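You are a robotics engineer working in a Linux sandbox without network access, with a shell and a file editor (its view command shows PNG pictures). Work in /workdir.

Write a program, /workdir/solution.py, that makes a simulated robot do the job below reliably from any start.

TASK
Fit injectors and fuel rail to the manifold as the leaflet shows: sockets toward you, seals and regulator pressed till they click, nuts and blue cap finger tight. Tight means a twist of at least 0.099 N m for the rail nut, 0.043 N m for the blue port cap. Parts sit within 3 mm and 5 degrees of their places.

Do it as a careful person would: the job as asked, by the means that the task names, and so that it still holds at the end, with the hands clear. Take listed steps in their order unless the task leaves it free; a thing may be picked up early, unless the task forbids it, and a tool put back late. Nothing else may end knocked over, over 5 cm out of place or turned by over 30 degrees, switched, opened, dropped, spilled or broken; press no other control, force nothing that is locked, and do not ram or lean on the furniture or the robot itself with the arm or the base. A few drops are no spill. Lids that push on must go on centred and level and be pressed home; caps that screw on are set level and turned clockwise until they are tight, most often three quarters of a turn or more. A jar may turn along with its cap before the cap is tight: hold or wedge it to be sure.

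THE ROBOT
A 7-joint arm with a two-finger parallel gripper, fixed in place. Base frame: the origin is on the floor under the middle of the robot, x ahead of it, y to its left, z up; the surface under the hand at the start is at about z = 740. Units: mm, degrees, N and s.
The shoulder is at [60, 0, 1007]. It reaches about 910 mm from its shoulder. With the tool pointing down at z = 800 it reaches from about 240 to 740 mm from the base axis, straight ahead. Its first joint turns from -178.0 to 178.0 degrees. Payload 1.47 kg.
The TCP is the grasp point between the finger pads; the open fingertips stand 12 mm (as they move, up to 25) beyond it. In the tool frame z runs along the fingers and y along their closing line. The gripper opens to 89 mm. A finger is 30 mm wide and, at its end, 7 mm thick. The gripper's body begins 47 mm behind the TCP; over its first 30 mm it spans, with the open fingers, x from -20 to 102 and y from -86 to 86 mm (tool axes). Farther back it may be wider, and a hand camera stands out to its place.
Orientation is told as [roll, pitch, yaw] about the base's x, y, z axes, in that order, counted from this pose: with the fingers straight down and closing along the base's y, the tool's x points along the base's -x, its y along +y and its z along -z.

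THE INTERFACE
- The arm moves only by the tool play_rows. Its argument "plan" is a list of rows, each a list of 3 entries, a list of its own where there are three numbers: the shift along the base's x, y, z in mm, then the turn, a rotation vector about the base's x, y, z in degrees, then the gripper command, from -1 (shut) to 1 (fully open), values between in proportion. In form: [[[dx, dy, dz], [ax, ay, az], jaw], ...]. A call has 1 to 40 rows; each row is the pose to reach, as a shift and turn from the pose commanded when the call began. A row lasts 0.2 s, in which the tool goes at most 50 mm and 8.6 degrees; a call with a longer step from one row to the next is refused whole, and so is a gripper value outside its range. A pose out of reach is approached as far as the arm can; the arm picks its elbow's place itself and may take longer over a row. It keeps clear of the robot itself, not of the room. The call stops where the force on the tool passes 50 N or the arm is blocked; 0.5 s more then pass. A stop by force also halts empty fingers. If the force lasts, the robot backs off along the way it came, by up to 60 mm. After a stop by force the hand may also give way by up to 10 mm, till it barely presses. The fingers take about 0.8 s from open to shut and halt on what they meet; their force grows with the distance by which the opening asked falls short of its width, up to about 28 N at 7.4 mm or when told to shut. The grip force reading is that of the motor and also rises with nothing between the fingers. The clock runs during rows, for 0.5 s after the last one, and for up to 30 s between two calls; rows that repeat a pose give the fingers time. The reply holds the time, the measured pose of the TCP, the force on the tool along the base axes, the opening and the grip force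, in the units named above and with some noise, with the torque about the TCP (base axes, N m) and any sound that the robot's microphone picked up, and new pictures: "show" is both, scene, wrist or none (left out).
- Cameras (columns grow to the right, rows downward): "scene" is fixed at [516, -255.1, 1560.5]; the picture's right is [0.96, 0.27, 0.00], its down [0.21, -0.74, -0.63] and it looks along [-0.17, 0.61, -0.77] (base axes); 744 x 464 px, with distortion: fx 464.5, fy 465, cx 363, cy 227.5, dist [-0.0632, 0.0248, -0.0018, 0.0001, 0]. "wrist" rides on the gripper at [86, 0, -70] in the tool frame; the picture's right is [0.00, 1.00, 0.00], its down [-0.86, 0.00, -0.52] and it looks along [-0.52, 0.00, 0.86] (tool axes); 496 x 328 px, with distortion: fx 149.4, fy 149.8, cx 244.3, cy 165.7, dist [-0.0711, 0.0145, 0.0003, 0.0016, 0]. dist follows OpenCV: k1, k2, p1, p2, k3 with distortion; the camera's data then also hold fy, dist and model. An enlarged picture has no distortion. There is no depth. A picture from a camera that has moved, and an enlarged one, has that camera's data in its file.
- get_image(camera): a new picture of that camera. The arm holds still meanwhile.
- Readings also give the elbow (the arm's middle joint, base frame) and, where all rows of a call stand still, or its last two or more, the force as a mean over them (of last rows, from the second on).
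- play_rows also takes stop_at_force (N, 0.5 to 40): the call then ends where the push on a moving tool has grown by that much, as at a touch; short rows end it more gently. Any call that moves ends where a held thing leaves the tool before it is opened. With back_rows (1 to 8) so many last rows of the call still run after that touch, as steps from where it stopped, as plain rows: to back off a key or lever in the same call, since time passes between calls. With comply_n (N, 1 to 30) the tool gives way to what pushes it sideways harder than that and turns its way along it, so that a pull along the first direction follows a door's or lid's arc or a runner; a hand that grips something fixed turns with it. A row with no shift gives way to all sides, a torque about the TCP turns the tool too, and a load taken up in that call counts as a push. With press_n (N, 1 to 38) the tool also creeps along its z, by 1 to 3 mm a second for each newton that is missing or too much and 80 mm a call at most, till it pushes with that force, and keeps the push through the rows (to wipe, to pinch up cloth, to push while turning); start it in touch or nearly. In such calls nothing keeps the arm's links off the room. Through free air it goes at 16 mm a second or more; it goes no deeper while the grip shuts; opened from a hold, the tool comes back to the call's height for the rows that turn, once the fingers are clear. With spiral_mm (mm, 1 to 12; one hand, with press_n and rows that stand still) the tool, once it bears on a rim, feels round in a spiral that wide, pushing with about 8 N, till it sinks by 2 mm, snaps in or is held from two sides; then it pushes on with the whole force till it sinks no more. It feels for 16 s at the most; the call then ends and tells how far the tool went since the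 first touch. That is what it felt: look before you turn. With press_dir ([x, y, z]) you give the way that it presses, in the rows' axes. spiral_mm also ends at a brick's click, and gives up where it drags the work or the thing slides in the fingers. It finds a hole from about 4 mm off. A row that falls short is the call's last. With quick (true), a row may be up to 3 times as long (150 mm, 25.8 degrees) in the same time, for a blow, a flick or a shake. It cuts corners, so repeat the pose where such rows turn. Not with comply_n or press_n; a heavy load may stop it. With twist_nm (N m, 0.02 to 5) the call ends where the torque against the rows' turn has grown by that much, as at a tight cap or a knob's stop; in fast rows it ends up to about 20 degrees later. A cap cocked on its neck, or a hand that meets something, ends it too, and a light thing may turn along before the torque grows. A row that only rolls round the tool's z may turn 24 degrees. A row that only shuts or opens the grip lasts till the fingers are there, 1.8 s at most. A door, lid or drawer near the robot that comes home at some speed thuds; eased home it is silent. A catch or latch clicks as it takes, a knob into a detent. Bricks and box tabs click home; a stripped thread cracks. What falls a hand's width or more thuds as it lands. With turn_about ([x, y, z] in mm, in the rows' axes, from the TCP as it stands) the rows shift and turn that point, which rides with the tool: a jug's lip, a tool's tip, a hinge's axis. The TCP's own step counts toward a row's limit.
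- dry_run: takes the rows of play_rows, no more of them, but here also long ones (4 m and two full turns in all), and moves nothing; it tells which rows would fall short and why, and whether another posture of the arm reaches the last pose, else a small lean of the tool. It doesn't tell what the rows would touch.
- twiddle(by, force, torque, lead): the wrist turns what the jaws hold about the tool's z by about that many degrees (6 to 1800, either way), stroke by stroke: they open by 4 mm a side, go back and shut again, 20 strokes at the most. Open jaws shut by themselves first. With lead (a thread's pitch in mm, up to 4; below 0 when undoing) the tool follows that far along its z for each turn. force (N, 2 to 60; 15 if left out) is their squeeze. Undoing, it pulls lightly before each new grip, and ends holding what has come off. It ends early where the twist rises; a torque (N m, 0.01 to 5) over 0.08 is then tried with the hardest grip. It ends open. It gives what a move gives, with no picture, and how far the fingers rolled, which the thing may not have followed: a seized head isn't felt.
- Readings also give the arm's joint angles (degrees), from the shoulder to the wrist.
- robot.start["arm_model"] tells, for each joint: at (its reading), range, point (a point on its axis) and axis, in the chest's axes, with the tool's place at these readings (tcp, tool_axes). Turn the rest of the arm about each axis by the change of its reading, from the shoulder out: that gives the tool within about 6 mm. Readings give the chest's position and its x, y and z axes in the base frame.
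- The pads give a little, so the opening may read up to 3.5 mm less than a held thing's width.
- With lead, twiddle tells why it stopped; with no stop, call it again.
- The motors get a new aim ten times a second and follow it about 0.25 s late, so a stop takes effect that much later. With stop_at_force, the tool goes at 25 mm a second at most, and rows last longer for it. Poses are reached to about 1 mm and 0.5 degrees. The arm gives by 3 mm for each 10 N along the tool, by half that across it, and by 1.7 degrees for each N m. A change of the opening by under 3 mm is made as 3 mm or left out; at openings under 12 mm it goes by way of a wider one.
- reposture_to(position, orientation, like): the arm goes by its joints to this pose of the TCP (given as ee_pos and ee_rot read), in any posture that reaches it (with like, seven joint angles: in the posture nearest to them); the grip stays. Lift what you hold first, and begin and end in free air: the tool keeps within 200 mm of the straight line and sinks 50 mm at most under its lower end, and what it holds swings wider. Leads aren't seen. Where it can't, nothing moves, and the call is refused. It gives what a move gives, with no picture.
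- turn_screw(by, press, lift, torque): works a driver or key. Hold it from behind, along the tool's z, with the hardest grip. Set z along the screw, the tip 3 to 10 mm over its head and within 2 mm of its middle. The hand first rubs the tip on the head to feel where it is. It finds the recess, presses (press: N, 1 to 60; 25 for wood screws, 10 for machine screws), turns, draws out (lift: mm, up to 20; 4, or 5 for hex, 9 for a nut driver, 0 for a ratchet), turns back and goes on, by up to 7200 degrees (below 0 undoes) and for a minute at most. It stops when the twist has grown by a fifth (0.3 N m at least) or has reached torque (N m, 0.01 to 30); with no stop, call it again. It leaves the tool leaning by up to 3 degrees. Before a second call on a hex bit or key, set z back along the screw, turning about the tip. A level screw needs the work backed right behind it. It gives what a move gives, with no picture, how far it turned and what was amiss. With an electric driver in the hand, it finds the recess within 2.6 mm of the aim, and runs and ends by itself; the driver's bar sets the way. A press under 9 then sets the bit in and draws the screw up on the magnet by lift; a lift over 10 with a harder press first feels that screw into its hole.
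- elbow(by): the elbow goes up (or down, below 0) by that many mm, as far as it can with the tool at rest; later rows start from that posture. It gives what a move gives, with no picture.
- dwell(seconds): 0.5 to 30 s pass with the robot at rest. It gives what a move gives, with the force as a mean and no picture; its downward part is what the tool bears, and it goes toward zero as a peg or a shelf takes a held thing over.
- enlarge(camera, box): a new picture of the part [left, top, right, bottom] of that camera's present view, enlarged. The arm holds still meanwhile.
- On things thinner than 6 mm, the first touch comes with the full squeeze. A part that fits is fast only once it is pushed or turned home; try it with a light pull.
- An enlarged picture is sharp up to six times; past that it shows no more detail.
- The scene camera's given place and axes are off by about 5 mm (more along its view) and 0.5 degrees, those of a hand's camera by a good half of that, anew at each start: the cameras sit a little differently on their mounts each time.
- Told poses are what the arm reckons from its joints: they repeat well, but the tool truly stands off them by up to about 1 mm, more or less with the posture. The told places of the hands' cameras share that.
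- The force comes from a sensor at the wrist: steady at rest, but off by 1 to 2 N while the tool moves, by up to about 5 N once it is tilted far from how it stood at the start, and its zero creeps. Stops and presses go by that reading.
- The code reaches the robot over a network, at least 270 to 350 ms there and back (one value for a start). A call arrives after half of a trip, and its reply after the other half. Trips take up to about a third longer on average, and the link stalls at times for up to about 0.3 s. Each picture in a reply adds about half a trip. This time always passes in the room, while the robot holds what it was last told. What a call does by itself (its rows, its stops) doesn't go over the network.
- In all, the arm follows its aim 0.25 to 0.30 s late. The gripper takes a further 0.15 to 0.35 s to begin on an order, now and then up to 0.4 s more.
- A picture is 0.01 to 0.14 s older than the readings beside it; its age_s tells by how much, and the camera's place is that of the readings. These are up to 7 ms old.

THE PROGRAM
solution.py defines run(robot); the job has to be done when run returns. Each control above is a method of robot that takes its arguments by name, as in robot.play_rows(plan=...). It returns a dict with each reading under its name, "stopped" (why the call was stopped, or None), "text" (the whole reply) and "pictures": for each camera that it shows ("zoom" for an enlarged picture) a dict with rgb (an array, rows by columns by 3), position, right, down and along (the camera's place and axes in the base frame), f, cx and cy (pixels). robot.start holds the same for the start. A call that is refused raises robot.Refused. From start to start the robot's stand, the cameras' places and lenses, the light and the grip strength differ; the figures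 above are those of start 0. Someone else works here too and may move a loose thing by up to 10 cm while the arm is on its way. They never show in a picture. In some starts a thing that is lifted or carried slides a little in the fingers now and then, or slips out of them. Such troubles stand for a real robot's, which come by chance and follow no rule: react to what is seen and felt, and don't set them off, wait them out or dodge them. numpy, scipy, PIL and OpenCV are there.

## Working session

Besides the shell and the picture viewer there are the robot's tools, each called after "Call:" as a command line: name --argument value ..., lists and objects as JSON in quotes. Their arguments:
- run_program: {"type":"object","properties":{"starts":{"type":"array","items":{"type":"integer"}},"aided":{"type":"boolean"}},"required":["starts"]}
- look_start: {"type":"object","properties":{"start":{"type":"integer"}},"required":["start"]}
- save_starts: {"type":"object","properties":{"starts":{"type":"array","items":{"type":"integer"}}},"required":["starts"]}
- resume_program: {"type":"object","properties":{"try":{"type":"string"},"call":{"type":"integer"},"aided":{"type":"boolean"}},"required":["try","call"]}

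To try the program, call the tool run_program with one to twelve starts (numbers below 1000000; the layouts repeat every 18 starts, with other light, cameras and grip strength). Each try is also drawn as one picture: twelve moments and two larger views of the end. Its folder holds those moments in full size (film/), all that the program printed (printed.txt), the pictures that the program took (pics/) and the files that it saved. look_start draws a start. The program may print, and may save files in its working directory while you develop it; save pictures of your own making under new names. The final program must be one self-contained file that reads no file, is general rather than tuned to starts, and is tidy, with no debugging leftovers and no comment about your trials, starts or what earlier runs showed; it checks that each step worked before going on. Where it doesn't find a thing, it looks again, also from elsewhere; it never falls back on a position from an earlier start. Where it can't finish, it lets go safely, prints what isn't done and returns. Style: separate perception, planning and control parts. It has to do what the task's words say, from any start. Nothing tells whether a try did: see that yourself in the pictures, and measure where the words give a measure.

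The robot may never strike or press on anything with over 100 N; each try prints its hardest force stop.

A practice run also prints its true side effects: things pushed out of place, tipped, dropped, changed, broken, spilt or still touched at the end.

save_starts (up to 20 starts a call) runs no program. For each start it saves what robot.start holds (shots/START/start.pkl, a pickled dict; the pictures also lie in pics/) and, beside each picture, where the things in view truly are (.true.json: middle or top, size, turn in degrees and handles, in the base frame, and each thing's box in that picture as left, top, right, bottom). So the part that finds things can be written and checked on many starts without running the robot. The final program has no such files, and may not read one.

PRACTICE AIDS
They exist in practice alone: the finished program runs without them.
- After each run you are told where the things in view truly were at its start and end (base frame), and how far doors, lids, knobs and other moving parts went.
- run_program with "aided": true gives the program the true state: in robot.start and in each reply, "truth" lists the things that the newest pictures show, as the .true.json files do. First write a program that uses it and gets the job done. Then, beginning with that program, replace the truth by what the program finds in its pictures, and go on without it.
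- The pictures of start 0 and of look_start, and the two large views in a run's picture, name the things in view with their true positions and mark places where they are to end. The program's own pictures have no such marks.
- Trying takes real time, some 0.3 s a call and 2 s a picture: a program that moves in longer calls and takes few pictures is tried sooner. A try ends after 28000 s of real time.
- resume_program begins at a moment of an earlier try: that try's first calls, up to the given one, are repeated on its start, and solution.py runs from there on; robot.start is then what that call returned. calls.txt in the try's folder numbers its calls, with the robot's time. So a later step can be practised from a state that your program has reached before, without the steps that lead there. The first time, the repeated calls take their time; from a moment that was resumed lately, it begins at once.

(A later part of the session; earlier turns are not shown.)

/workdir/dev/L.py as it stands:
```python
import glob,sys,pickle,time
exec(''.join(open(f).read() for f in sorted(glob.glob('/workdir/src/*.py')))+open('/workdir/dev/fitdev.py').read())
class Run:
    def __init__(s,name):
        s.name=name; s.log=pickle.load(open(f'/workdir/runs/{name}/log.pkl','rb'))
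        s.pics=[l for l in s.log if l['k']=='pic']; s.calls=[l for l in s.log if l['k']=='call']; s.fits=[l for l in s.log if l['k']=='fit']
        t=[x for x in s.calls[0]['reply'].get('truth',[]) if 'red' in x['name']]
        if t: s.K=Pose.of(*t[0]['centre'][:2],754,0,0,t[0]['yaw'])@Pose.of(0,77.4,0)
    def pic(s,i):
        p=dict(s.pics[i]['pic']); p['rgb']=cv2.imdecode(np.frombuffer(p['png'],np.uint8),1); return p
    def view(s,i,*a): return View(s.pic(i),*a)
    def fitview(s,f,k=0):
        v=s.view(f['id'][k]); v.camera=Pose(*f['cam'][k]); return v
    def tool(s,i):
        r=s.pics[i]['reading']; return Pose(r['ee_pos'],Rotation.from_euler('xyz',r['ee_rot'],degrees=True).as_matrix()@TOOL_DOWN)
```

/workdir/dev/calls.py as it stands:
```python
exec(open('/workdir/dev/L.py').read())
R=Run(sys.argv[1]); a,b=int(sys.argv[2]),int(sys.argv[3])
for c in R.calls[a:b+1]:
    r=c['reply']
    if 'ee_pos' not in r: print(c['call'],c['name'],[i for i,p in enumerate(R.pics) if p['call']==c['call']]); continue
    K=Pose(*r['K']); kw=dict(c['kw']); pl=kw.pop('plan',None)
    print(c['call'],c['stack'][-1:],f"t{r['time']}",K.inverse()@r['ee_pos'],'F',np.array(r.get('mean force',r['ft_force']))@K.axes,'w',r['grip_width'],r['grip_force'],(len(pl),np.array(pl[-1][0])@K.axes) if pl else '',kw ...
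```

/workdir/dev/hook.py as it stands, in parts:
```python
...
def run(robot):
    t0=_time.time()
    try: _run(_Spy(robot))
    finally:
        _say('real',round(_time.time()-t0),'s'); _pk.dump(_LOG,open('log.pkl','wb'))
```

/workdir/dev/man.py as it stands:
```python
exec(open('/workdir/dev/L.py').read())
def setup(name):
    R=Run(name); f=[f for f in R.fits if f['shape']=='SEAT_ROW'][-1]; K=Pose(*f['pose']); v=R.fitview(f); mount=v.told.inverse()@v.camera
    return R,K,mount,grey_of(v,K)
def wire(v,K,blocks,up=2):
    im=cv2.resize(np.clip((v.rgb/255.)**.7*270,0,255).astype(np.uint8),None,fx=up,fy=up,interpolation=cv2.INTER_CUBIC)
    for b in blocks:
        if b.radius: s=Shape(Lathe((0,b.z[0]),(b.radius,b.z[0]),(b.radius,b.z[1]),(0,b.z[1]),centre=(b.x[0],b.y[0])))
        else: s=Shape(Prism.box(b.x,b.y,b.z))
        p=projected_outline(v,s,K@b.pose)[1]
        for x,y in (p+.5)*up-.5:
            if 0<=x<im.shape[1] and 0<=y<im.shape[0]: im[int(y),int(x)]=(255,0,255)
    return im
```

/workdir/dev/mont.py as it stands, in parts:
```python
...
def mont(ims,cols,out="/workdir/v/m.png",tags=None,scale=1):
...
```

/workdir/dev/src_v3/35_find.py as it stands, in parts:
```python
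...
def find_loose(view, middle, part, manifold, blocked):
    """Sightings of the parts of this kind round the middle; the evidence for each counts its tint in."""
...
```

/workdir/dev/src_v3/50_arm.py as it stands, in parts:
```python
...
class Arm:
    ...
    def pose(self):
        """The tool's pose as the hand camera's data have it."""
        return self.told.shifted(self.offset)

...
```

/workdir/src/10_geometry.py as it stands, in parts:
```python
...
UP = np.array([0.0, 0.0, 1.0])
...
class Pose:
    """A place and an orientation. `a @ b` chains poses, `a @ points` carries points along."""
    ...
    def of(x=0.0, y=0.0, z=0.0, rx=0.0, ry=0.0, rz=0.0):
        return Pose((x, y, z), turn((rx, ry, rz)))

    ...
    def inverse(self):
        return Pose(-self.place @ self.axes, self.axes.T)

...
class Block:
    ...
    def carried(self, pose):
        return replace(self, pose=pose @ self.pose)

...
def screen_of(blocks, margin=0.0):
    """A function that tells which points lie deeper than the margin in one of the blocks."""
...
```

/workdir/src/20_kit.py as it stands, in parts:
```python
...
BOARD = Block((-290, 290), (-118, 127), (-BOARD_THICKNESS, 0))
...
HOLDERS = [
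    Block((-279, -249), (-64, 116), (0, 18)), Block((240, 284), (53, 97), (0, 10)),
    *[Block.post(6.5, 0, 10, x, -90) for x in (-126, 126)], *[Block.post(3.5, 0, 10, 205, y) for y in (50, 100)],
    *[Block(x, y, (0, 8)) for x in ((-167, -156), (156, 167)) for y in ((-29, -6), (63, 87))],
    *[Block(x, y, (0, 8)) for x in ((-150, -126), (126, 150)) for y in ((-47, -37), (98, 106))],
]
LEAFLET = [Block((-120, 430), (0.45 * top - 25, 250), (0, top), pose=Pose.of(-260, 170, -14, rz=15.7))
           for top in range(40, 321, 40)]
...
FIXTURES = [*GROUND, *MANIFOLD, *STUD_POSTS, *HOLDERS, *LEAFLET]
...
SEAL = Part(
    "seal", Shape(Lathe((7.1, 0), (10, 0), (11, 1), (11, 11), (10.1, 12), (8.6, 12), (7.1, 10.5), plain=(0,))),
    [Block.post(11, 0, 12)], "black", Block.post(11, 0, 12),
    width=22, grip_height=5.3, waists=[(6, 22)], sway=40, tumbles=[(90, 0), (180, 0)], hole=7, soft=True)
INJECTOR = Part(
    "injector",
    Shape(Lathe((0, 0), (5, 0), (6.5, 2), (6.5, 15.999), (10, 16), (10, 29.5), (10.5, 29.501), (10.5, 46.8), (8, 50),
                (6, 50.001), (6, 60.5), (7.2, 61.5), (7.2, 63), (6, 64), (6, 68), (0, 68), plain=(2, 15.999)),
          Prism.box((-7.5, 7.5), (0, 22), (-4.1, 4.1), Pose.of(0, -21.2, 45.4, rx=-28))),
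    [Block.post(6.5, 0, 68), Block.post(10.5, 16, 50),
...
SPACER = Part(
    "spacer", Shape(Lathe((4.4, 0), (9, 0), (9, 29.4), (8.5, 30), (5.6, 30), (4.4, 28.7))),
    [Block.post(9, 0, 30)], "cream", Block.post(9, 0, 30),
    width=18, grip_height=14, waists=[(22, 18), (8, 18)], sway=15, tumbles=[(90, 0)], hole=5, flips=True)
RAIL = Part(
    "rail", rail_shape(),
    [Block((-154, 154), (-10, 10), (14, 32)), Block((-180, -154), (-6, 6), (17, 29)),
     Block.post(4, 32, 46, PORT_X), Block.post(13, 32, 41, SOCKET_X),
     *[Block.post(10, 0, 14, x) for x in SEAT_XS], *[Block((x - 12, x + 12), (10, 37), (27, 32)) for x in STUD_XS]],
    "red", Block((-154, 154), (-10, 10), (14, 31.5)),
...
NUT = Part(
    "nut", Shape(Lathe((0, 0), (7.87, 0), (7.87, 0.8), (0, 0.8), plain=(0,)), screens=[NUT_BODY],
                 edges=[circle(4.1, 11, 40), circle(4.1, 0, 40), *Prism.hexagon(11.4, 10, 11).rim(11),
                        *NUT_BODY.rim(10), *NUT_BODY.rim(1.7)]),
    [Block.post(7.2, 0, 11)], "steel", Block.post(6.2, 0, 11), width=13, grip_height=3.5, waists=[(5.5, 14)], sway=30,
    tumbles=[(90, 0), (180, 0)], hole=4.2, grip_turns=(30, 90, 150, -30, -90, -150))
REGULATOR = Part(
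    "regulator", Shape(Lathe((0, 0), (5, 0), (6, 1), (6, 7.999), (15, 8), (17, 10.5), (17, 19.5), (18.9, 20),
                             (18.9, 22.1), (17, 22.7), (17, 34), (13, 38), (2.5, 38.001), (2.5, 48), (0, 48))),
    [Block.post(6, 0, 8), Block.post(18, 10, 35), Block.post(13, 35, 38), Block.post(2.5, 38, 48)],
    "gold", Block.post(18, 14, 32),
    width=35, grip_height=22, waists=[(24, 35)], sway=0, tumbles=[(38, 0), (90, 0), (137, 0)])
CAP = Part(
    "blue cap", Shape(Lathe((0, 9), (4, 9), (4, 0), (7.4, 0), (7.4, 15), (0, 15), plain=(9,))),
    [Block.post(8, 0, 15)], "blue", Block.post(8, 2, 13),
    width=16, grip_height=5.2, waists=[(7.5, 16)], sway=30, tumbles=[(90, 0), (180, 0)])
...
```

View /workdir/v/m.png

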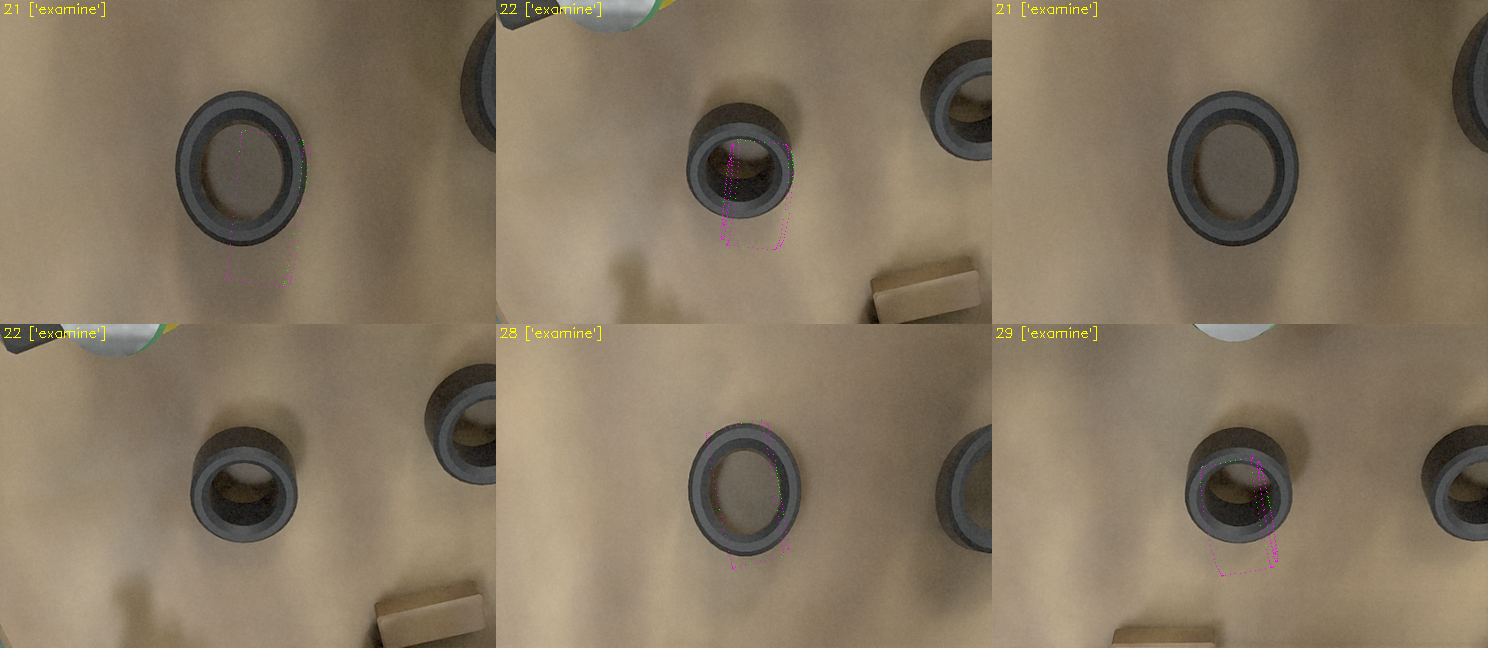

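```bash
cd /workdir && grep -n -A28 "DROPPED inj" runs/023_start3/trace.txt | cut -c1-260 | head -70; echo; grep -n -A14 "DROPPED inj" runs/023_start0/trace.txt | cut -c1-260 | tail -30
```

```text
80:[261 692s]   DROPPED injector P[-264.25   -0.46  112.11]h90.1l180.0
81-[261 692s]  lower (P[-41.58   0.24  54.29]h0.0l0.0,16.00) RAISED Mishap a move was stopped: dev drop
82-[261 692s] set_in (injector 2) RAISED Mishap a move was stopped: dev drop
83-[261 692s]  still_holds () -> False injP[-0.52  0.06 60.35]h90.3l179.9 w0.0 f22.9 J[ 49  38  15  76 -10  67  36]
84-[261 692s]  note_loss () -> None 
85-[262 693s] empty_hand () -> None 
86-[268 765s] survey () -> None rai[ 0 -91 23] reg[262 75 24] spa[205 50 15] spa[205 100 15] inj[-417  40  -3]l90 inj[-264 100  34] blu[258 -15  8] nut[-25 -10 46]l90 inj[-264  50  34] nut[207  0  6]
87-[272 801s]  examine (injP[-125.77   -0.06   53.95]h0.0l0.0,ndarray) -> injP[-125.98    0.06   53.85]h-0.1l0.2 
88-[272 801s] inspect (injector 1) -> None 
89-[276 812s] measure_slot (injector 2) -> P[-41.76  -0.02  53.78]h0.0l0.0 
90-[281 821s]   examine (injP[-264.26   49.84    0.  ]h1.4l0.0,ndarray) -> injP[-263.85   49.57    1.34]h1.2l0.0 
91-[281 821s]  track_down (injP[-263.85   49.57    1.34]h1.2l0.0,G(p0,w21/33)) -> None 
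92-[285 841s]  grasp (injP[-263.85   49.57    1.34]h1.2l0.0,G(p0,w21/33),P[-263.85   49.57    1.34]h1.2l0.0) -> None injP[ 0.09 -0.06 60.81]h90.0l179.8 w20.7 f28.1 J[ 49  53  15  61 -13  68  33]
93-[285 841s] pick_up (injector 2) -> None 
94-[287 846s]   still_holds () -> True injP[-0.09  0.04 60.26]h90.0l179.9 w20.7 f27.4 J[ 28  21  13 101  -6  59  15]
95-[293 857s]  lower (P[-41.76  -0.02  53.78]h0.0l0.0,16.00) -> 0.06 
96-[293 857s] set_in (injector 2) -> None 
97-[299 866s]  examine (injP[-41.76  -0.02  53.78]h0.0l0.0,ndarray) -> injP[-41.26  -0.49  53.43]h-1.9l0.3 
98-[299 866s] inspect (injector 2) -> None 
99-[303 877s] measure_slot (injector 3) -> P[42.24  0.27 54.51]h0.0l0.0 
100-[307 885s]   examine (injP[-264.11   99.97    0.  ]h0.6l0.0,ndarray) -> injP[-263.93   99.65    1.44]h0.0l0.0 
101-[307 885s]  track_down (injP[-263.93   99.65    1.44]h0.0l0.0,G(p8,w21/33)) -> None 
102-[311 902s]  grasp (injP[-263.93   99.65    1.44]h0.0l0.0,G(p8,w21/33),P[-263.93   99.65    1.44]h0.0l0.0) -> None injP[-4.6  -0.06 59.94]h90.2l171.9 w20.4 f27.7 J[ 50  57  13  56 -17  62  35]
103-[311 902s] pick_up (injector 3) -> None 
104-[313 907s]   still_holds () -> True injP[-4.79  0.07 59.85]h90.2l171.6 w20.4 f27.5 J[ 20  13  11 114  -4  45   5]
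105-[323 923s]  lower (P[42.24  0.27 54.51]h0.0l0.0,16.00) -> -0.78 
106-[323 923s] set_in (injector 3) -> None 
107-[329 932s]  examine (injP[42.24  0.27 54.51]h0.0l0.0,ndarray) -> injP[41.93 -0.05 53.98]h1.2l0.5 
108-[329 932s] inspect (injector 3) -> None 

73-[220 625s]  lower (P[-125.74    0.09   53.67]h0.0l0.0,16.00) RAISED Mishap a move was stopped: dev drop
74-[220 625s] set_in (injector 1) RAISED Mishap a move was stopped: dev drop
75-[220 625s]  still_holds () -> False injP[ 0.37  0.12 60.55]h90.2l179.8 w0.0 f22.7 J[ 32   6  21 121  -3  54  26]
76-[220 625s]  note_loss () -> None 
77-[221 626s] empty_hand () -> None 
78-[227 698s] survey () -> None inj[-126  0  88] rai[ 0 -91 23] reg[261 75 24] spa[204 50 15] spa[204 100 15] inj[-264 101  34] inj[-199  51  10]l90 nut[206  0  6] inj[-264  0  34] nut[-25 -9 48]l90 blu[257 -14  8]
79-[231 735s]  examine (injP[-126.    0.   54.]h0.0l0.0,ndarray) -> None 
80-[235 746s]  examine (injP[-126.    0.   54.]h0.0l0.0,ndarray) -> None 
81-[239 758s]  examine (injP[-126.    0.   54.]h0.0l0.0,ndarray) -> None 
82-[239 758s] track_down (injP[-126.    0.   54.]h0.0l0.0) RAISED Mishap the injector is not where it was seen
83-[240 764s] empty_hand () -> None 
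84-[246 836s] survey () -> None rai[ 0 -91 23] reg[261 75 24] spa[204 50 15] spa[204 100 15] inj[-264 100  34] inj[-199  51  11]l90 inj[-263  0  34] nut[206  1  6] inj[-264  50  34] nut[-25 -9 47]l90 blu[257 -14  8]
85-[250 873s] measure_slot (injector 1) -> P[-125.73   -0.02   53.43]h0.0l0.0 
86-[255 881s]   examine (injP[-263.48    0.27    0.  ]h0.5l0.0,ndarray) -> injP[-263.81   -0.03    1.81]h1.6l0.0 
--
110:[311 1028s]   DROPPED injector P[-233.09   88.73  155.49]h90.2l176.0
111-[311 1028s]  lower (P[42.06  0.22 53.51]h0.0l0.0,16.00) RAISED Mishap a move was stopped: dev drop
112-[311 1028s] set_in (injector 3) RAISED Mishap a move was stopped: dev drop
113-[311 1028s]  still_holds () -> False injP[-2.71  0.06 60.86]h89.9l176.0 w0.0 f22.7 J[ 29  18  30 102 -12  58  34]
114-[311 1028s]  note_loss () -> None 
115-[312 1029s] empty_hand () -> None 
116-[335 1313s] survey () -> None rai[ 0 -90 23] reg[262 76 24] spa[205 51 15] spa[205 100 15] nut[ 80 -29 59]l90 nut[-88 -31 59]l90 inj[-205  34  11]l90 blu[258 -14  8] inj[-169 139  -4]l90
117-[339 1371s]  examine (injP[-125.73   -0.02   53.43]h0.0l0.0,ndarray) -> injP[-125.38    0.11   53.84]h-1.1l0.2 
118-[339 1371s] inspect (injector 1) -> None 
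119-[343 1381s]  examine (injP[-41.93   0.11  53.47]h0.0l0.0,ndarray) -> injP[-41.84   0.13  53.81]h-0.5l0.1 
120-[343 1381s] inspect (injector 2) -> None 
121-[347 1391s] measure_slot (injector 3) -> P[41.98  0.34 53.67]h0.0l0.0 
122-[352 1400s]   examine (injP[-188.88    4.74   10.65]h-150.9l90.0,ndarray) -> injP[-188.9     4.18   10.01]h-164.4l91.1 
123-[352 1400s]  track_down (injP[-188.9     4.18   10.01]h-164.4l91.1,None) -> None 
124-[357 1427s]   grasp (injP[-188.9     4.18   10.01]h-164.4l91.1,G(p-10,w68/80),P[192.91 -25.61  12.35]h-139.6l91.0) -> None injP[ -0.31 -33.99  14.57]h169.9l89.0 w68.0 f27.7 J[ 27  35  41 107 -41  53 -58]
```

```bash
cd /workdir && sed -n 109,150p runs/023_start3/trace.txt | cut -c1-230; echo; sed -n 125,150p runs/023_start0/trace.txt | cut -c1-230; tail -3 runs/023_start0/trace.txt | cut -c1-200
```

```text
[333 942s] measure_slot (injector 4) -> P[126.2    0.36  53.98]h0.0l0.0 
[337 953s]   examine (injP[-392.23   62.85   -3.35]h-47.6l90.0,ndarray) -> injP[-392.28   62.84   -1.68]h-38.6l91.8 
[337 953s]  track_down (injP[-392.28   62.84   -1.68]h-38.6l91.8,None) -> None 
[342 976s]   grasp (injP[-392.28   62.84   -1.68]h-38.6l91.8,G(p20,w68/80),P[-193.32  -25.39   20.59]h-26.7l91.7) -> None injP[-0.11 33.98 11.72]h176.7l88.3 w68.0 f28.0 J[ 54  60  22  66 -26  38   9]
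[344 983s]     still_holds () -> True injP[-0.11 33.98 11.72]h176.7l88.3 w68.0 f27.3 J[ 31  33  31 103 -21  50 -18]
[351 996s]    lower (P[-193.32  -25.39   20.59]h-26.7l91.7,16.00) RAISED Mishap the injector finds nothing to rest on
[351 996s]   put_down () RAISED Mishap the injector finds nothing to rest on
[351 996s]  rescue (injP[-392.28   62.84   -1.68]h-38.6l91.8) RAISED Mishap the injector finds nothing to rest on
[351 996s] pick_up (injector 4) RAISED Mishap the injector finds nothing to rest on
[352 996s]  still_holds () -> True injP[-0.11 33.98 11.72]h176.7l88.3 w68.0 f27.5 J[ 32  36  29 104 -24  46 -16]
[355 1002s]    still_holds () -> True injP[-0.11 33.98 11.72]h176.7l88.3 w68.0 f27.4 J[ 31  32  31 103 -21  50 -18]
[361 1014s]   lower (P[-193.32  -25.39   20.59]h-26.7l91.7,16.00) RAISED Mishap the injector finds nothing to rest on
[361 1014s]  put_down () RAISED Mishap the injector finds nothing to rest on
[361 1014s] empty_hand () RAISED Mishap the injector finds nothing to rest on
[362 1014s]  still_holds () -> True injP[-0.11 33.98 11.72]h176.7l88.3 w68.0 f28.0 J[ 32  37  29 104 -23  46 -16]
[365 1019s]    still_holds () -> True injP[-0.11 33.98 11.72]h176.7l88.3 w68.0 f28.3 J[ 31  32  30 103 -21  50 -18]
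[367 1026s]   lower (P[-193.32  -25.39   20.59]h-26.7l91.7,16.00) RAISED Mishap the injector finds nothing to rest on
[367 1026s]  put_down () RAISED Mishap the injector finds nothing to rest on
[367 1026s] empty_hand () RAISED Mishap the injector finds nothing to rest on
[368 1026s]  still_holds () -> True injP[-0.11 33.98 11.72]h176.7l88.3 w68.0 f27.9 J[ 33  36  28 104 -24  45 -16]
[371 1031s]    still_holds () -> True injP[-0.11 33.98 11.72]h176.7l88.3 w68.0 f27.8 J[ 31  32  30 104 -20  50 -18]
[373 1038s]   lower (P[-193.32  -25.39   20.59]h-26.7l91.7,16.00) RAISED Mishap the injector finds nothing to rest on
[373 1038s]  put_down () RAISED Mishap the injector finds nothing to rest on
[373 1038s] empty_hand () RAISED Mishap the injector finds nothing to rest on
[374 1038s]  still_holds () -> True injP[-0.11 33.98 11.72]h176.7l88.3 w68.0 f28.3 J[ 33  36  28 104 -23  45 -16]
[377 1044s]    still_holds () -> True injP[-0.11 33.98 11.72]h176.7l88.3 w68.0 f27.4 J[ 32  32  30 104 -20  50 -18]
[379 1050s]   lower (P[-193.32  -25.39   20.59]h-26.7l91.7,16.00) RAISED Mishap the injector finds nothing to rest on
[379 1050s]  put_down () RAISED Mishap the injector finds nothing to rest on
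[379 1050s] empty_hand () RAISED Mishap the injector finds nothing to rest on
[380 1050s]  still_holds () -> True injP[-0.11 33.98 11.72]h176.7l88.3 w68.0 f27.8 J[ 33  36  28 104 -23  45 -16]
[383 1056s]    still_holds () -> True injP[-0.11 33.98 11.72]h176.7l88.3 w68.0 f27.6 J[ 32  32  30 104 -20  50 -18]
[385 1062s]   lower (P[-193.32  -25.39   20.59]h-26.7l91.7,16.00) RAISED Mishap the injector finds nothing to rest on
[385 1062s]  put_down () RAISED Mishap the injector finds nothing to rest on
[385 1062s] empty_hand () RAISED Mishap the injector finds nothing to rest on
[386 1062s]  still_holds () -> True injP[-0.11 33.98 11.72]h176.7l88.3 w68.0 f27.7 J[ 33  36  28 104 -23  45 -16]
[389 1068s]    still_holds () -> True injP[-0.11 33.98 11.72]h176.7l88.3 w68.0 f27.9 J[ 32  32  30 103 -20  50 -18]
[391 1074s]   lower (P[-193.32  -25.39   20.59]h-26.7l91.7,16.00) RAISED Mishap the injector finds nothing to rest on
[391 1074s]  put_down () RAISED Mishap the injector finds nothing to rest on
[391 1074s] empty_hand () RAISED Mishap the injector finds nothing to rest on
[392 1074s]  still_holds () -> True injP[-0.11 33.98 11.72]h176.7l88.3 w68.0 f28.0 J[ 33  36  28 104 -23  45 -16]
[395 1080s]    still_holds () -> True injP[-0.11 33.98 11.72]h176.7l88.3 w68.0 f28.2 J[ 32  32  29 104 -20  50 -18]
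[397 1087s]   lower (P[-193.32  -25.39   20.59]h-26.7l91.7,16.00) RAISED Mishap the injector finds nothing to rest on

[360 1436s]     still_holds () -> True injP[ -0.31 -33.99  14.57]h169.9l89.0 w68.0 f27.5 J[ -7   4  15 141  -2  35  41]
[365 1446s]    lower (P[192.91 -25.61  12.35]h-139.6l91.0,16.00) -> 8.87 
[367 1449s]   put_down () -> None 
[367 1449s]  rescue (injP[-188.9     4.18   10.01]h-164.4l91.1) -> None 
[372 1458s]   examine (injP[193.47 -24.78  21.22]h-140.8l90.9,ndarray) -> injP[218.58 -12.64  11.6 ]h2.2l91.6 
[372 1458s]  track_down (injP[218.58 -12.64  11.6 ]h2.2l91.6,None) -> None 
[377 1481s]   grasp (injP[218.58 -12.64  11.6 ]h2.2l91.6,G(p60,w14/26),P[254.79 -88.12   1.05]h14.9l0.4) -> None injP[25.84 -0.01 72.07]h17.5l148.4 w14.0 f28.0 J[  14    4  -29  161  119   53 -163]
[379 1488s]     still_holds () -> True injP[24.76 -0.18 73.36]h17.3l149.6 w14.0 f27.6 J[ -4  20  -4 110  14  81  17]
[384 1498s]    lower (P[254.79 -88.12   1.05]h14.9l0.4,16.00) -> -0.86 
[386 1502s]   put_down () -> None 
[386 1502s]  rescue (injP[218.58 -12.64  11.6 ]h2.2l91.6) -> None 
[391 1511s]   examine (injP[255.21 -87.87   0.19]h14.9l0.7,ndarray) -> injP[254.92 -88.05  -0.35]h22.7l0.0 
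[391 1511s]  track_down (injP[254.92 -88.05  -0.35]h22.7l0.0,G(p0,w21/33)) -> None 
[395 1526s]  grasp (injP[254.92 -88.05  -0.35]h22.7l0.0,G(p0,w21/33),P[254.92 -88.05  -0.35]h22.7l0.0) -> None injP[ 0.27  0.12 60.8 ]h89.9l179.8 w20.4 f27.5 J[  0  -1   0 143   0  39 -51]
[395 1526s] pick_up (injector 3) -> None 
[397 1530s]   still_holds () -> True injP[ 0.18  0.27 60.89]h89.9l179.7 w20.4 f27.4 J[ 13  -2  19 130   1  51   3]
[402 1540s]  lower (P[41.98  0.34 53.67]h0.0l0.0,16.00) -> -0.20 
[402 1540s] set_in (injector 3) -> None 
[408 1549s]  examine (injP[41.98  0.34 53.67]h0.0l0.0,ndarray) -> injP[41.88  0.25 53.99]h1.2l0.1 
[408 1549s] inspect (injector 3) -> None 
[412 1559s] measure_slot (injector 4) -> P[126.05   0.53  54.18]h0.0l0.0 
[416 1567s]   examine (injP[-194.24  116.49   -3.5 ]h-48.0l90.0,ndarray) -> None 
[420 1585s]   examine (injP[-194.24  116.49   -3.5 ]h-48.0l90.0,ndarray) -> injP[-126.93  173.04   -3.62]h128.5l86.5 
[420 1585s]  track_down (injP[-126.93  173.04   -3.62]h128.5l86.5,None) -> None 
[423 1611s]   grasp (injP[-126.93  173.04   -3.62]h128.5l86.5,G(p10,w20/25),P[180.65 -71.05  10.21]h-119.8l85.5) RAISED Mishap the fingers met something over the injector
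[423 1611s]  rescue (injP[-126.93  173.04   -3.62]h128.5l86.5) RAISED Mishap the fingers met something over the injector
[635 4075s]  empty_hand () -> None 
[636 4078s] stand_clear () -> None 
[636 4078s] real 7925 s
```

```bash
cd /workdir && sed -n 150,175p runs/023_start0/trace.txt | cut -c1-230; python dev/calls.py 023_start0 412 425; ls runs/023_start0 runs/023_start0/film | head -40
```

```text
[423 1611s]  rescue (injP[-126.93  173.04   -3.62]h128.5l86.5) RAISED Mishap the fingers met something over the injector
[423 1611s] pick_up (injector 4) RAISED Mishap the fingers met something over the injector
[424 1613s] empty_hand () -> None 
[445 1896s] survey () -> None rai[ 0 -91 23] reg[262 75 24] spa[205 101 15] spa[205 51 15] nut[-92 -30 59]l90 nut[-112 -30  59]l90 blu[258 -14  8] inj[-156 154  -3]l90
[449 1949s] measure_slot (injector 4) -> P[125.77   0.11  53.15]h0.0l0.0 
[454 1960s]   examine (injP[-128.89  174.55   -3.35]h-51.8l90.0,ndarray) -> injP[-128.13  175.5    -3.51]h-59.1l91.5 
[454 1960s]  track_down (injP[-128.13  175.5    -3.51]h-59.1l91.5,None) -> None 
[454 1960s]  rescue (injP[-128.13  175.5    -3.51]h-59.1l91.5) RAISED Mishap the hand has no room to grip the injector
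[454 1960s] pick_up (injector 4) RAISED Mishap the hand has no room to grip the injector
[455 1977s] empty_hand () -> None 
[476 2256s] survey () -> None rai[ 0 -90 23] reg[261 76 24] spa[205 51 15] spa[205 100 15] nut[ 80 -29 59]l90 nut[-112 -30  59]l90 blu[258 -14  8] inj[-155 154  -3]l90
[480 2308s] measure_slot (injector 4) -> P[125.79   0.4   53.66]h0.0l0.0 
[484 2317s]   examine (injP[-128.72  174.7    -3.35]h-51.7l90.0,ndarray) -> injP[-128.21  175.91   -2.22]h-62.5l92.4 
[484 2317s]  track_down (injP[-128.21  175.91   -2.22]h-62.5l92.4,None) -> None 
[484 2317s]  rescue (injP[-128.21  175.91   -2.22]h-62.5l92.4) RAISED Mishap the hand has no room to grip the injector
[484 2317s] pick_up (injector 4) RAISED Mishap the hand has no room to grip the injector
[485 2331s] empty_hand () -> None 
[506 2606s] survey () -> None rai[ 0 -91 23] reg[261 76 24] spa[205 50 15] spa[205 100 15] nut[-91 -31 59]l90 nut[-110 -30  59]l90 blu[258 -14  8] inj[-155 154  -3]l90
[510 2658s] measure_slot (injector 4) -> P[125.86   0.4   53.58]h0.0l0.0 
[514 2667s]   examine (injP[-128.7   174.61   -3.35]h-51.9l90.0,ndarray) -> injP[-128.05  175.42   -3.25]h-59.4l91.6 
[514 2667s]  track_down (injP[-128.05  175.42   -3.25]h-59.4l91.6,None) -> None 
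[514 2667s]  rescue (injP[-128.05  175.42   -3.25]h-59.4l91.6) RAISED Mishap the hand has no room to grip the injector
[514 2667s] pick_up (injector 4) RAISED Mishap the hand has no room to grip the injector
[515 2681s] empty_hand () -> None 
[536 2956s] survey () -> None rai[ 0 -91 23] reg[262 76 24] spa[205 50 15] spa[205 100 15] nut[-90 -30 59]l90 nut[-108 -30  59]l90 blu[258 -14  8] inj[-156 154  -3]l90
[540 3009s] measure_slot (injector 4) -> P[125.76   0.33  53.46]h0.0l0.0 
412 enlarge [120]
413 ['examine'] t1564.4 [-168.39   54.5   106.4 ] F [-1.54  1.53  0.04] w 32.8 0.0 (21, array([-294.97,   54.18,  -71.04]))   
414 enlarge [121]
415 ['examine'] t1567.4 [-167.98  139.83  150.4 ] F [-1.59  1.53  0.36] w 32.8 0.1 (8, array([ 0.27, 85.8 , 43.6 ]))   
416 enlarge [122]
417 ['examine'] t1581.5 [-229.11   79.16  104.8 ] F [-1.55  1.37  0.07] w 32.8 0.1 (11, array([-60.9 , -60.84, -45.7 ]))   
418 enlarge [123]
419 ['examine'] t1584.9 [-168.44  139.62  104.5 ] F [-1.34  1.88  0.17] w 32.8 0.0 (9, array([60.65, 60.73,  0.2 ]))   
420 enlarge [124]
421 ['grasp'] t1603.9 [-168.48  139.53  104.5 ] F [-1.45  1.47  0.21] w 24.8 0.0 (1, array([0., 0., 0.]))   
422 ['grasp'] t1606.5 [-149.04  156.47  106.9 ] F [-1.42  1.58  0.16] w 24.8 0.0 (8, array([19.68, 16.2 ,  2.17]))   
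423 ['grasp'] t1610.6 [-148.37  157.47   40.6 ] F [-0.93  2.68  1.4 ] w 24.4 0.2 (19, array([  0.08,  -0.09, -86.9 ])) {'stop_at_force': 5.0} stopped in row 16: the force on the tool chan 
424 ['empty_hand'] t1612.7 [-148.82  156.23  107.2 ] F [-1.54  1.76  0.2 ] w 24.8 0.1 (6, array([ 0.  ,  0.  , 66.47]))   
425 ['survey'] t1617.4 [229.67 -60.74 260.4 ] F [-1.22  1.31  0.12] w 24.8 0.1 (19, array([ 378.46, -216.83,  153.3 ]))   
runs/023_start0:
calls.txt
film
film.png
log.pkl
pics
printed.txt
solution.py
trace.txt

runs/023_start0/film:
00_0s.png
01_43s.png
02_181s.png
03_342s.png
04_548s.png
05_870s.png
06_1413s.png
07_1859s.png
08_2314s.png
09_2899s.png
10_3440s.png
11_4079s.png
```

```bash
cd /workdir && cat > dev/w1.py <<'E'
# wire of the fixtures over given pictures: w1.py run ids...
exec(open('/workdir/dev/man.py').read())
R,K,mount,grey=setup(sys.argv[1]); ims=[]
for i in sys.argv[2:]:
    v=R.view(int(i),mount,grey); ims.append(wire(v,K,LEAFLET+[BOARD]+HOLDERS,up=1))
mont(ims,3,tags=sys.argv[2:])
E
python - <<'E'
exec(open('/workdir/dev/L.py').read())
R=Run('023_start0')
print([(i,p['call'],p['stack'][-1]) for i,p in enumerate(R.pics) if 420<p['call']<456])
E
python dev/w1.py 023_start0 121 122 123 124 135 136
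```

```text
[(125, 426, 'survey'), (126, 428, 'survey'), (127, 430, 'survey'), (128, 432, 'survey'), (129, 433, 'survey'), (130, 435, 'survey'), (131, 437, 'survey'), (132, 438, 'survey'), (133, 440, 'survey'), (134, 441, 'survey'), (135, 444, 'survey'), (136, 445, 'survey'), (137, 447, 'measure_slot'), (138, 449, 'measure_slot'), (139, 452, 'examine'), (140, 454, 'examine')]
```

View /workdir/v/m.png

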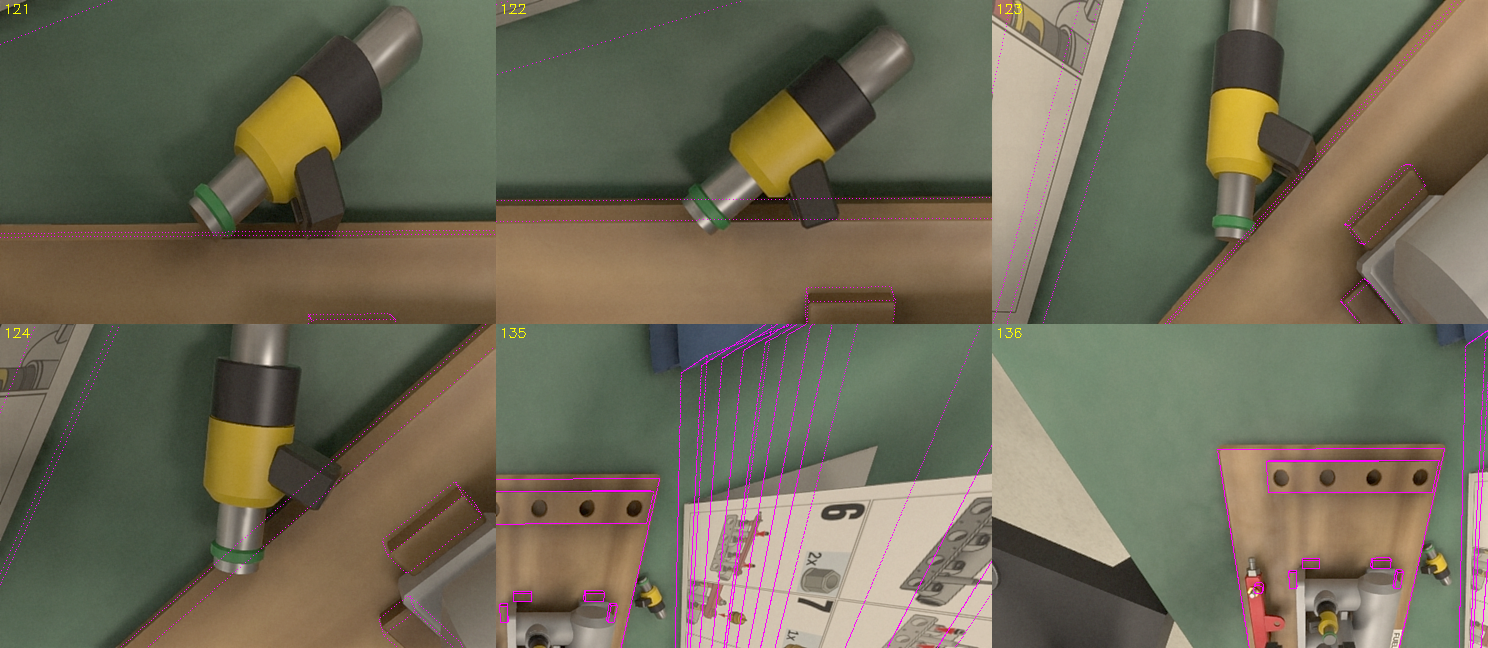

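```bash
cd /workdir && cat > dev/t14.py <<'E'
# survey candidates on first-round pictures: t14.py run[:call] ...
exec(open('/workdir/dev/man.py').read())
TRAY={INJECTOR:[(-264,-49+50*i) for i in range(4)],SEAL:[(-207,-49+50*i) for i in range(4)],NUT:[(207,-49),(207,1)],SPACER:[(205,50),(205,100)],CAP:[(258,-15)],REGULATOR:[(262,75)],RAIL:[(0,-90.7)]}
def survey_ids(R,call): return [i for i,p in enumerate(R.pics) if p['stack'][-1:]==['survey'] and p['call']>=call][:3]
if __name__=='__main__':
  for a in sys.argv[1:]:
    n,call=(a.split(':')+['0'])[:2]; R,K,mount,grey=setup(n); blocked=screen_of([b.carried(K) for b in FIXTURES],1.5); t0=time.time(); res={p:[] for p in TRAY}; T={}
    for i,x in zip(survey_ids(R,int(call)),(230,0,-230)):
        v=R.view(i,mount,grey)
        for part in TRAY:
            t=time.time(); res[part]+=[(s,i) for s in find_loose(v,K@Pose.of(x,0),part,K,blocked)]; T[part]=T.get(part,0)+time.time()-t
    msg=f'{a} {time.time()-t0:.0f}s:'
    for part,ss in res.items():
        mid=lambda s:K.inverse()@s.pose@(part.top/2*UP)
        good=[max([(s.evidence,s.support,s.pose.lean) for s,i in ss if np.linalg.norm(mid(s)[:2]-q)<6],default=(0,0,0)) for q in TRAY[part]]
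        bad=sorted([(s.evidence,s.support,s.pose.lean,mid(s).round(),i) for s,i in ss if min(np.linalg.norm(mid(s)[:2]-q) for q in TRAY[part])>=6],key=lambda b:-b[0])[:1]
        msg+=f' {part.name[:3]} '+','.join(f'{e:.0f}'+(f'l{l:.0f}' if l>1 else '') for e,s,l in good)+f'(s{min(s for e,s,l in good):.2f})'+''.join(f' X{e:.0f}/{s:.2f}l{l:.0f}{m.astype(int)}#{i}' for e,s,l,m,i in bad if e>5)+';'
    print(msg,flush=True)
  print({p.name:round(t,1) for p,t in T.items()})
E
(python dev/t14.py 020_start{18,19,20,21,22} 023_start2 023_start2:156 > /tmp/a.txt &  python dev/t14.py 020_start{23,24,25,26,27} 023_start0 023_start8 > /tmp/b.txt; wait); cat /tmp/a.txt /tmp/b.txt
```

```text
Still running in the background as job /tmp/bash_jobs.1000/40bd34ab3d34 (pid 7249).
```

```bash
cat /tmp/a.txt /tmp/b.txt; top -bn1 | head -15; nproc
```

```text
020_start18 117s: inj 97,64,61,88(s0.64); sea 138l180,120l180,128l180,121l180(s0.73) X42/0.78l90[ 27 -14  11]#17; nut 35l180,74(s0.48) X46/0.72l90[-25 -10  47]#17; spa 154,127(s0.66) X17/0.56l90[ 317 -147   -5]#16; blu 58(s0.86) X9/0.47l90[376 128  -6]#16; reg 196(s0.79); rai 981(s0.68) X81/0.36l0[133 -93  23]#16;
020_start19 115s: inj 111,64,67,83(s0.66); sea 136l180,133l180,138l180,98l180(s0.66) X50/0.74l90[-67  36  66]#17; nut 44l180,59(s0.52) X46/0.60l90[143 -32  46]#16; spa 165,128(s0.67) X22/0.53l90[ 258 -149   -5]#16; blu 62(s0.88); reg 191(s0.78); rai 981(s0.68) X85/0.36l0[131 -93  23]#16;
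020_start20 102s: inj 102,74,65,83(s0.66); sea 128l180,132l180,139l180,117l180(s0.73) X44/0.79l90[ 27 -14  11]#17; nut 39,69(s0.47) X51/0.61l90[143 -32  46]#16; spa 158,124(s0.66) X9/0.44l90[-156   75   67]#18; blu 54(s0.85) X6/0.52l90[383 134  -6]#16; reg 185(s0.79); rai 942(s0.67) X84/0.36l0[132 -93  23]#16;
020_start21 117s: inj 108,68,60,74(s0.65); sea 132l180,139l180,133l180,95l180(s0.66) X41/0.73l90[ 27 -13  11]#16; nut 41l180,77(s0.52) X46/0.89l90[-28 -17   7]#16; spa 162,125(s0.65) X28/0.69l90[ 240 -152   -5]#16; blu 59(s0.85) X9/0.55l90[384 135  -6]#15; reg 195(s0.81); rai 1029(s0.70) X108/0.39l0[132 -92  23]#15;
020_start22 114s: inj 104,72,59,72(s0.65); sea 132l180,123l180,135l180,87l180(s0.62) X41/0.63l90[-83  43  67]#17; nut 57,68(s0.56) X47/0.74l90[-25  -8  47]#17; spa 162,138(s0.70) X23/0.51l90[-33 113   9]#17; blu 55(s0.83) X5/0.39l90[376 129  -6]#16; reg 186(s0.79); rai 950(s0.67) X99/0.38l0[132 -92  23]#16;
020_start23 119s: inj 99,66,61,83(s0.64); sea 117l180,110l180,128l180,107l180(s0.71) X41/0.78l90[ 264 -148   -3]#16; nut 34,64(s0.44) X46/0.59l90[145 -32  46]#16; spa 161,128(s0.68) X24/0.57l90[ 283 -141   -5]#16; blu 59(s0.86) X9/0.46l90[376 129  -6]#16; reg 196(s0.81); rai 959(s0.68) X58/0.34l0[132 -92  23]#16;
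020_start24 121s: inj 86,69,66,90(s0.63); sea 122l180,132l180,137l180,96l180(s0.65) X50/0.62l90[-107   36   64]#17; nut 46l180,81(s0.55) X51/0.62l90[144 -32  45]#15; spa 163,131(s0.67) X14/0.49l90[ 250 -150   -5]#16; blu 54(s0.85) X6/0.39l90[376 129  -6]#15; reg 184(s0.78); rai 824(s0.64) X93/0.37l0[132 -93  23]#15;
020_start25 99s: inj 111,61,64,73(s0.64); sea 140l180,129l180,136l180,90l180(s0.62) X55/0.72l90[-108   36   66]#18; nut 46,67(s0.48) X48/0.59l90[143 -31  49]#16; spa 163,123(s0.66) X18/0.49l90[ 32 112   9]#17; blu 61(s0.87); reg 180(s0.77); rai 899(s0.65) X74/0.36l0[131 -92  23]#16;
020_start26 126s: inj 86,75,71,96(s0.62) X8/0.36l90[273  75  11]#16; sea 112l180,103l180,125l180,117l180(s0.68) X43/0.63l90[21 24 50]#17; nut 32,72(s0.42) X48/0.62l90[144 -32  47]#16; spa 145,119(s0.64) X10/0.43l90[-45 112   9]#18; blu 58(s0.87) X10/0.46l90[376 128  -6]#16; reg 196(s0.79) X7/0.37l38[-273  -51   23]#18; rai 837(s0.62);
020_start27 117s: inj 100,65,55,81(s0.63); sea 117l180,108l180,110l180,85(s0.59) X49/0.64l90[-66  36  65]#16; nut 50l180,64(s0.55) X45/0.58l90[143 -32  45]#15; spa 160,121(s0.65) X14/0.44l90[ 262 -147   -5]#15; blu 58(s0.85) X8/0.43l90[376 129  -6]#15; reg 197(s0.83); rai 848(s0.65) X59/0.34l0[132 -92  23]#15;
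top - 23:02:18 up 10:34,  0 users,  load average: 2.02, 1.85, 1.27
Tasks: 84 total, 3 running, 81 sleep, 0 d-sleep, 0 stopped, 0 zombie
%Cpu(s): 97.6 us,  2.4 sy,  0.0 ni,  0.0 id,  0.0 wa,  0.0 hi,  0.0 si,  0.0 st 
MiB Mem :   3984.7 total,   2805.5 free,    791.0 used,    621.9 buff/cache     
MiB Swap:      0.0 total,      0.0 free,      0.0 used.   3193.8 avail Mem 

  PID USER      PR  NI    VIRT    RES    SHR S  %CPU  %MEM     TIME+ COMMAND
 7254 agent     20   0  813212 314120  58448 R  99.1   7.7   9:40.99 python3.13
 7253 agent     20   0  765080 266564  58464 R  94.1   6.5   9:41.42 python3.13
    1 root      10 -10   66220  14080  10072 S   0.0   0.3   2:30.50 process_a+
    2 root      20   0       0      0      0 S   0.0   0.0   0:00.00 kthreadd
    3 root      20   0       0      0      0 S   0.0   0.0   0:00.00 pool_work+
    4 root       0 -20       0      0      0 I   0.0   0.0   0:00.00 kworker/R+
    5 root       0 -20       0      0      0 I   0.0   0.0   0:00.00 kworker/R+
    6 root       0 -20       0      0      0 I   0.0   0.0   0:00.00 kworker/R+
2
```

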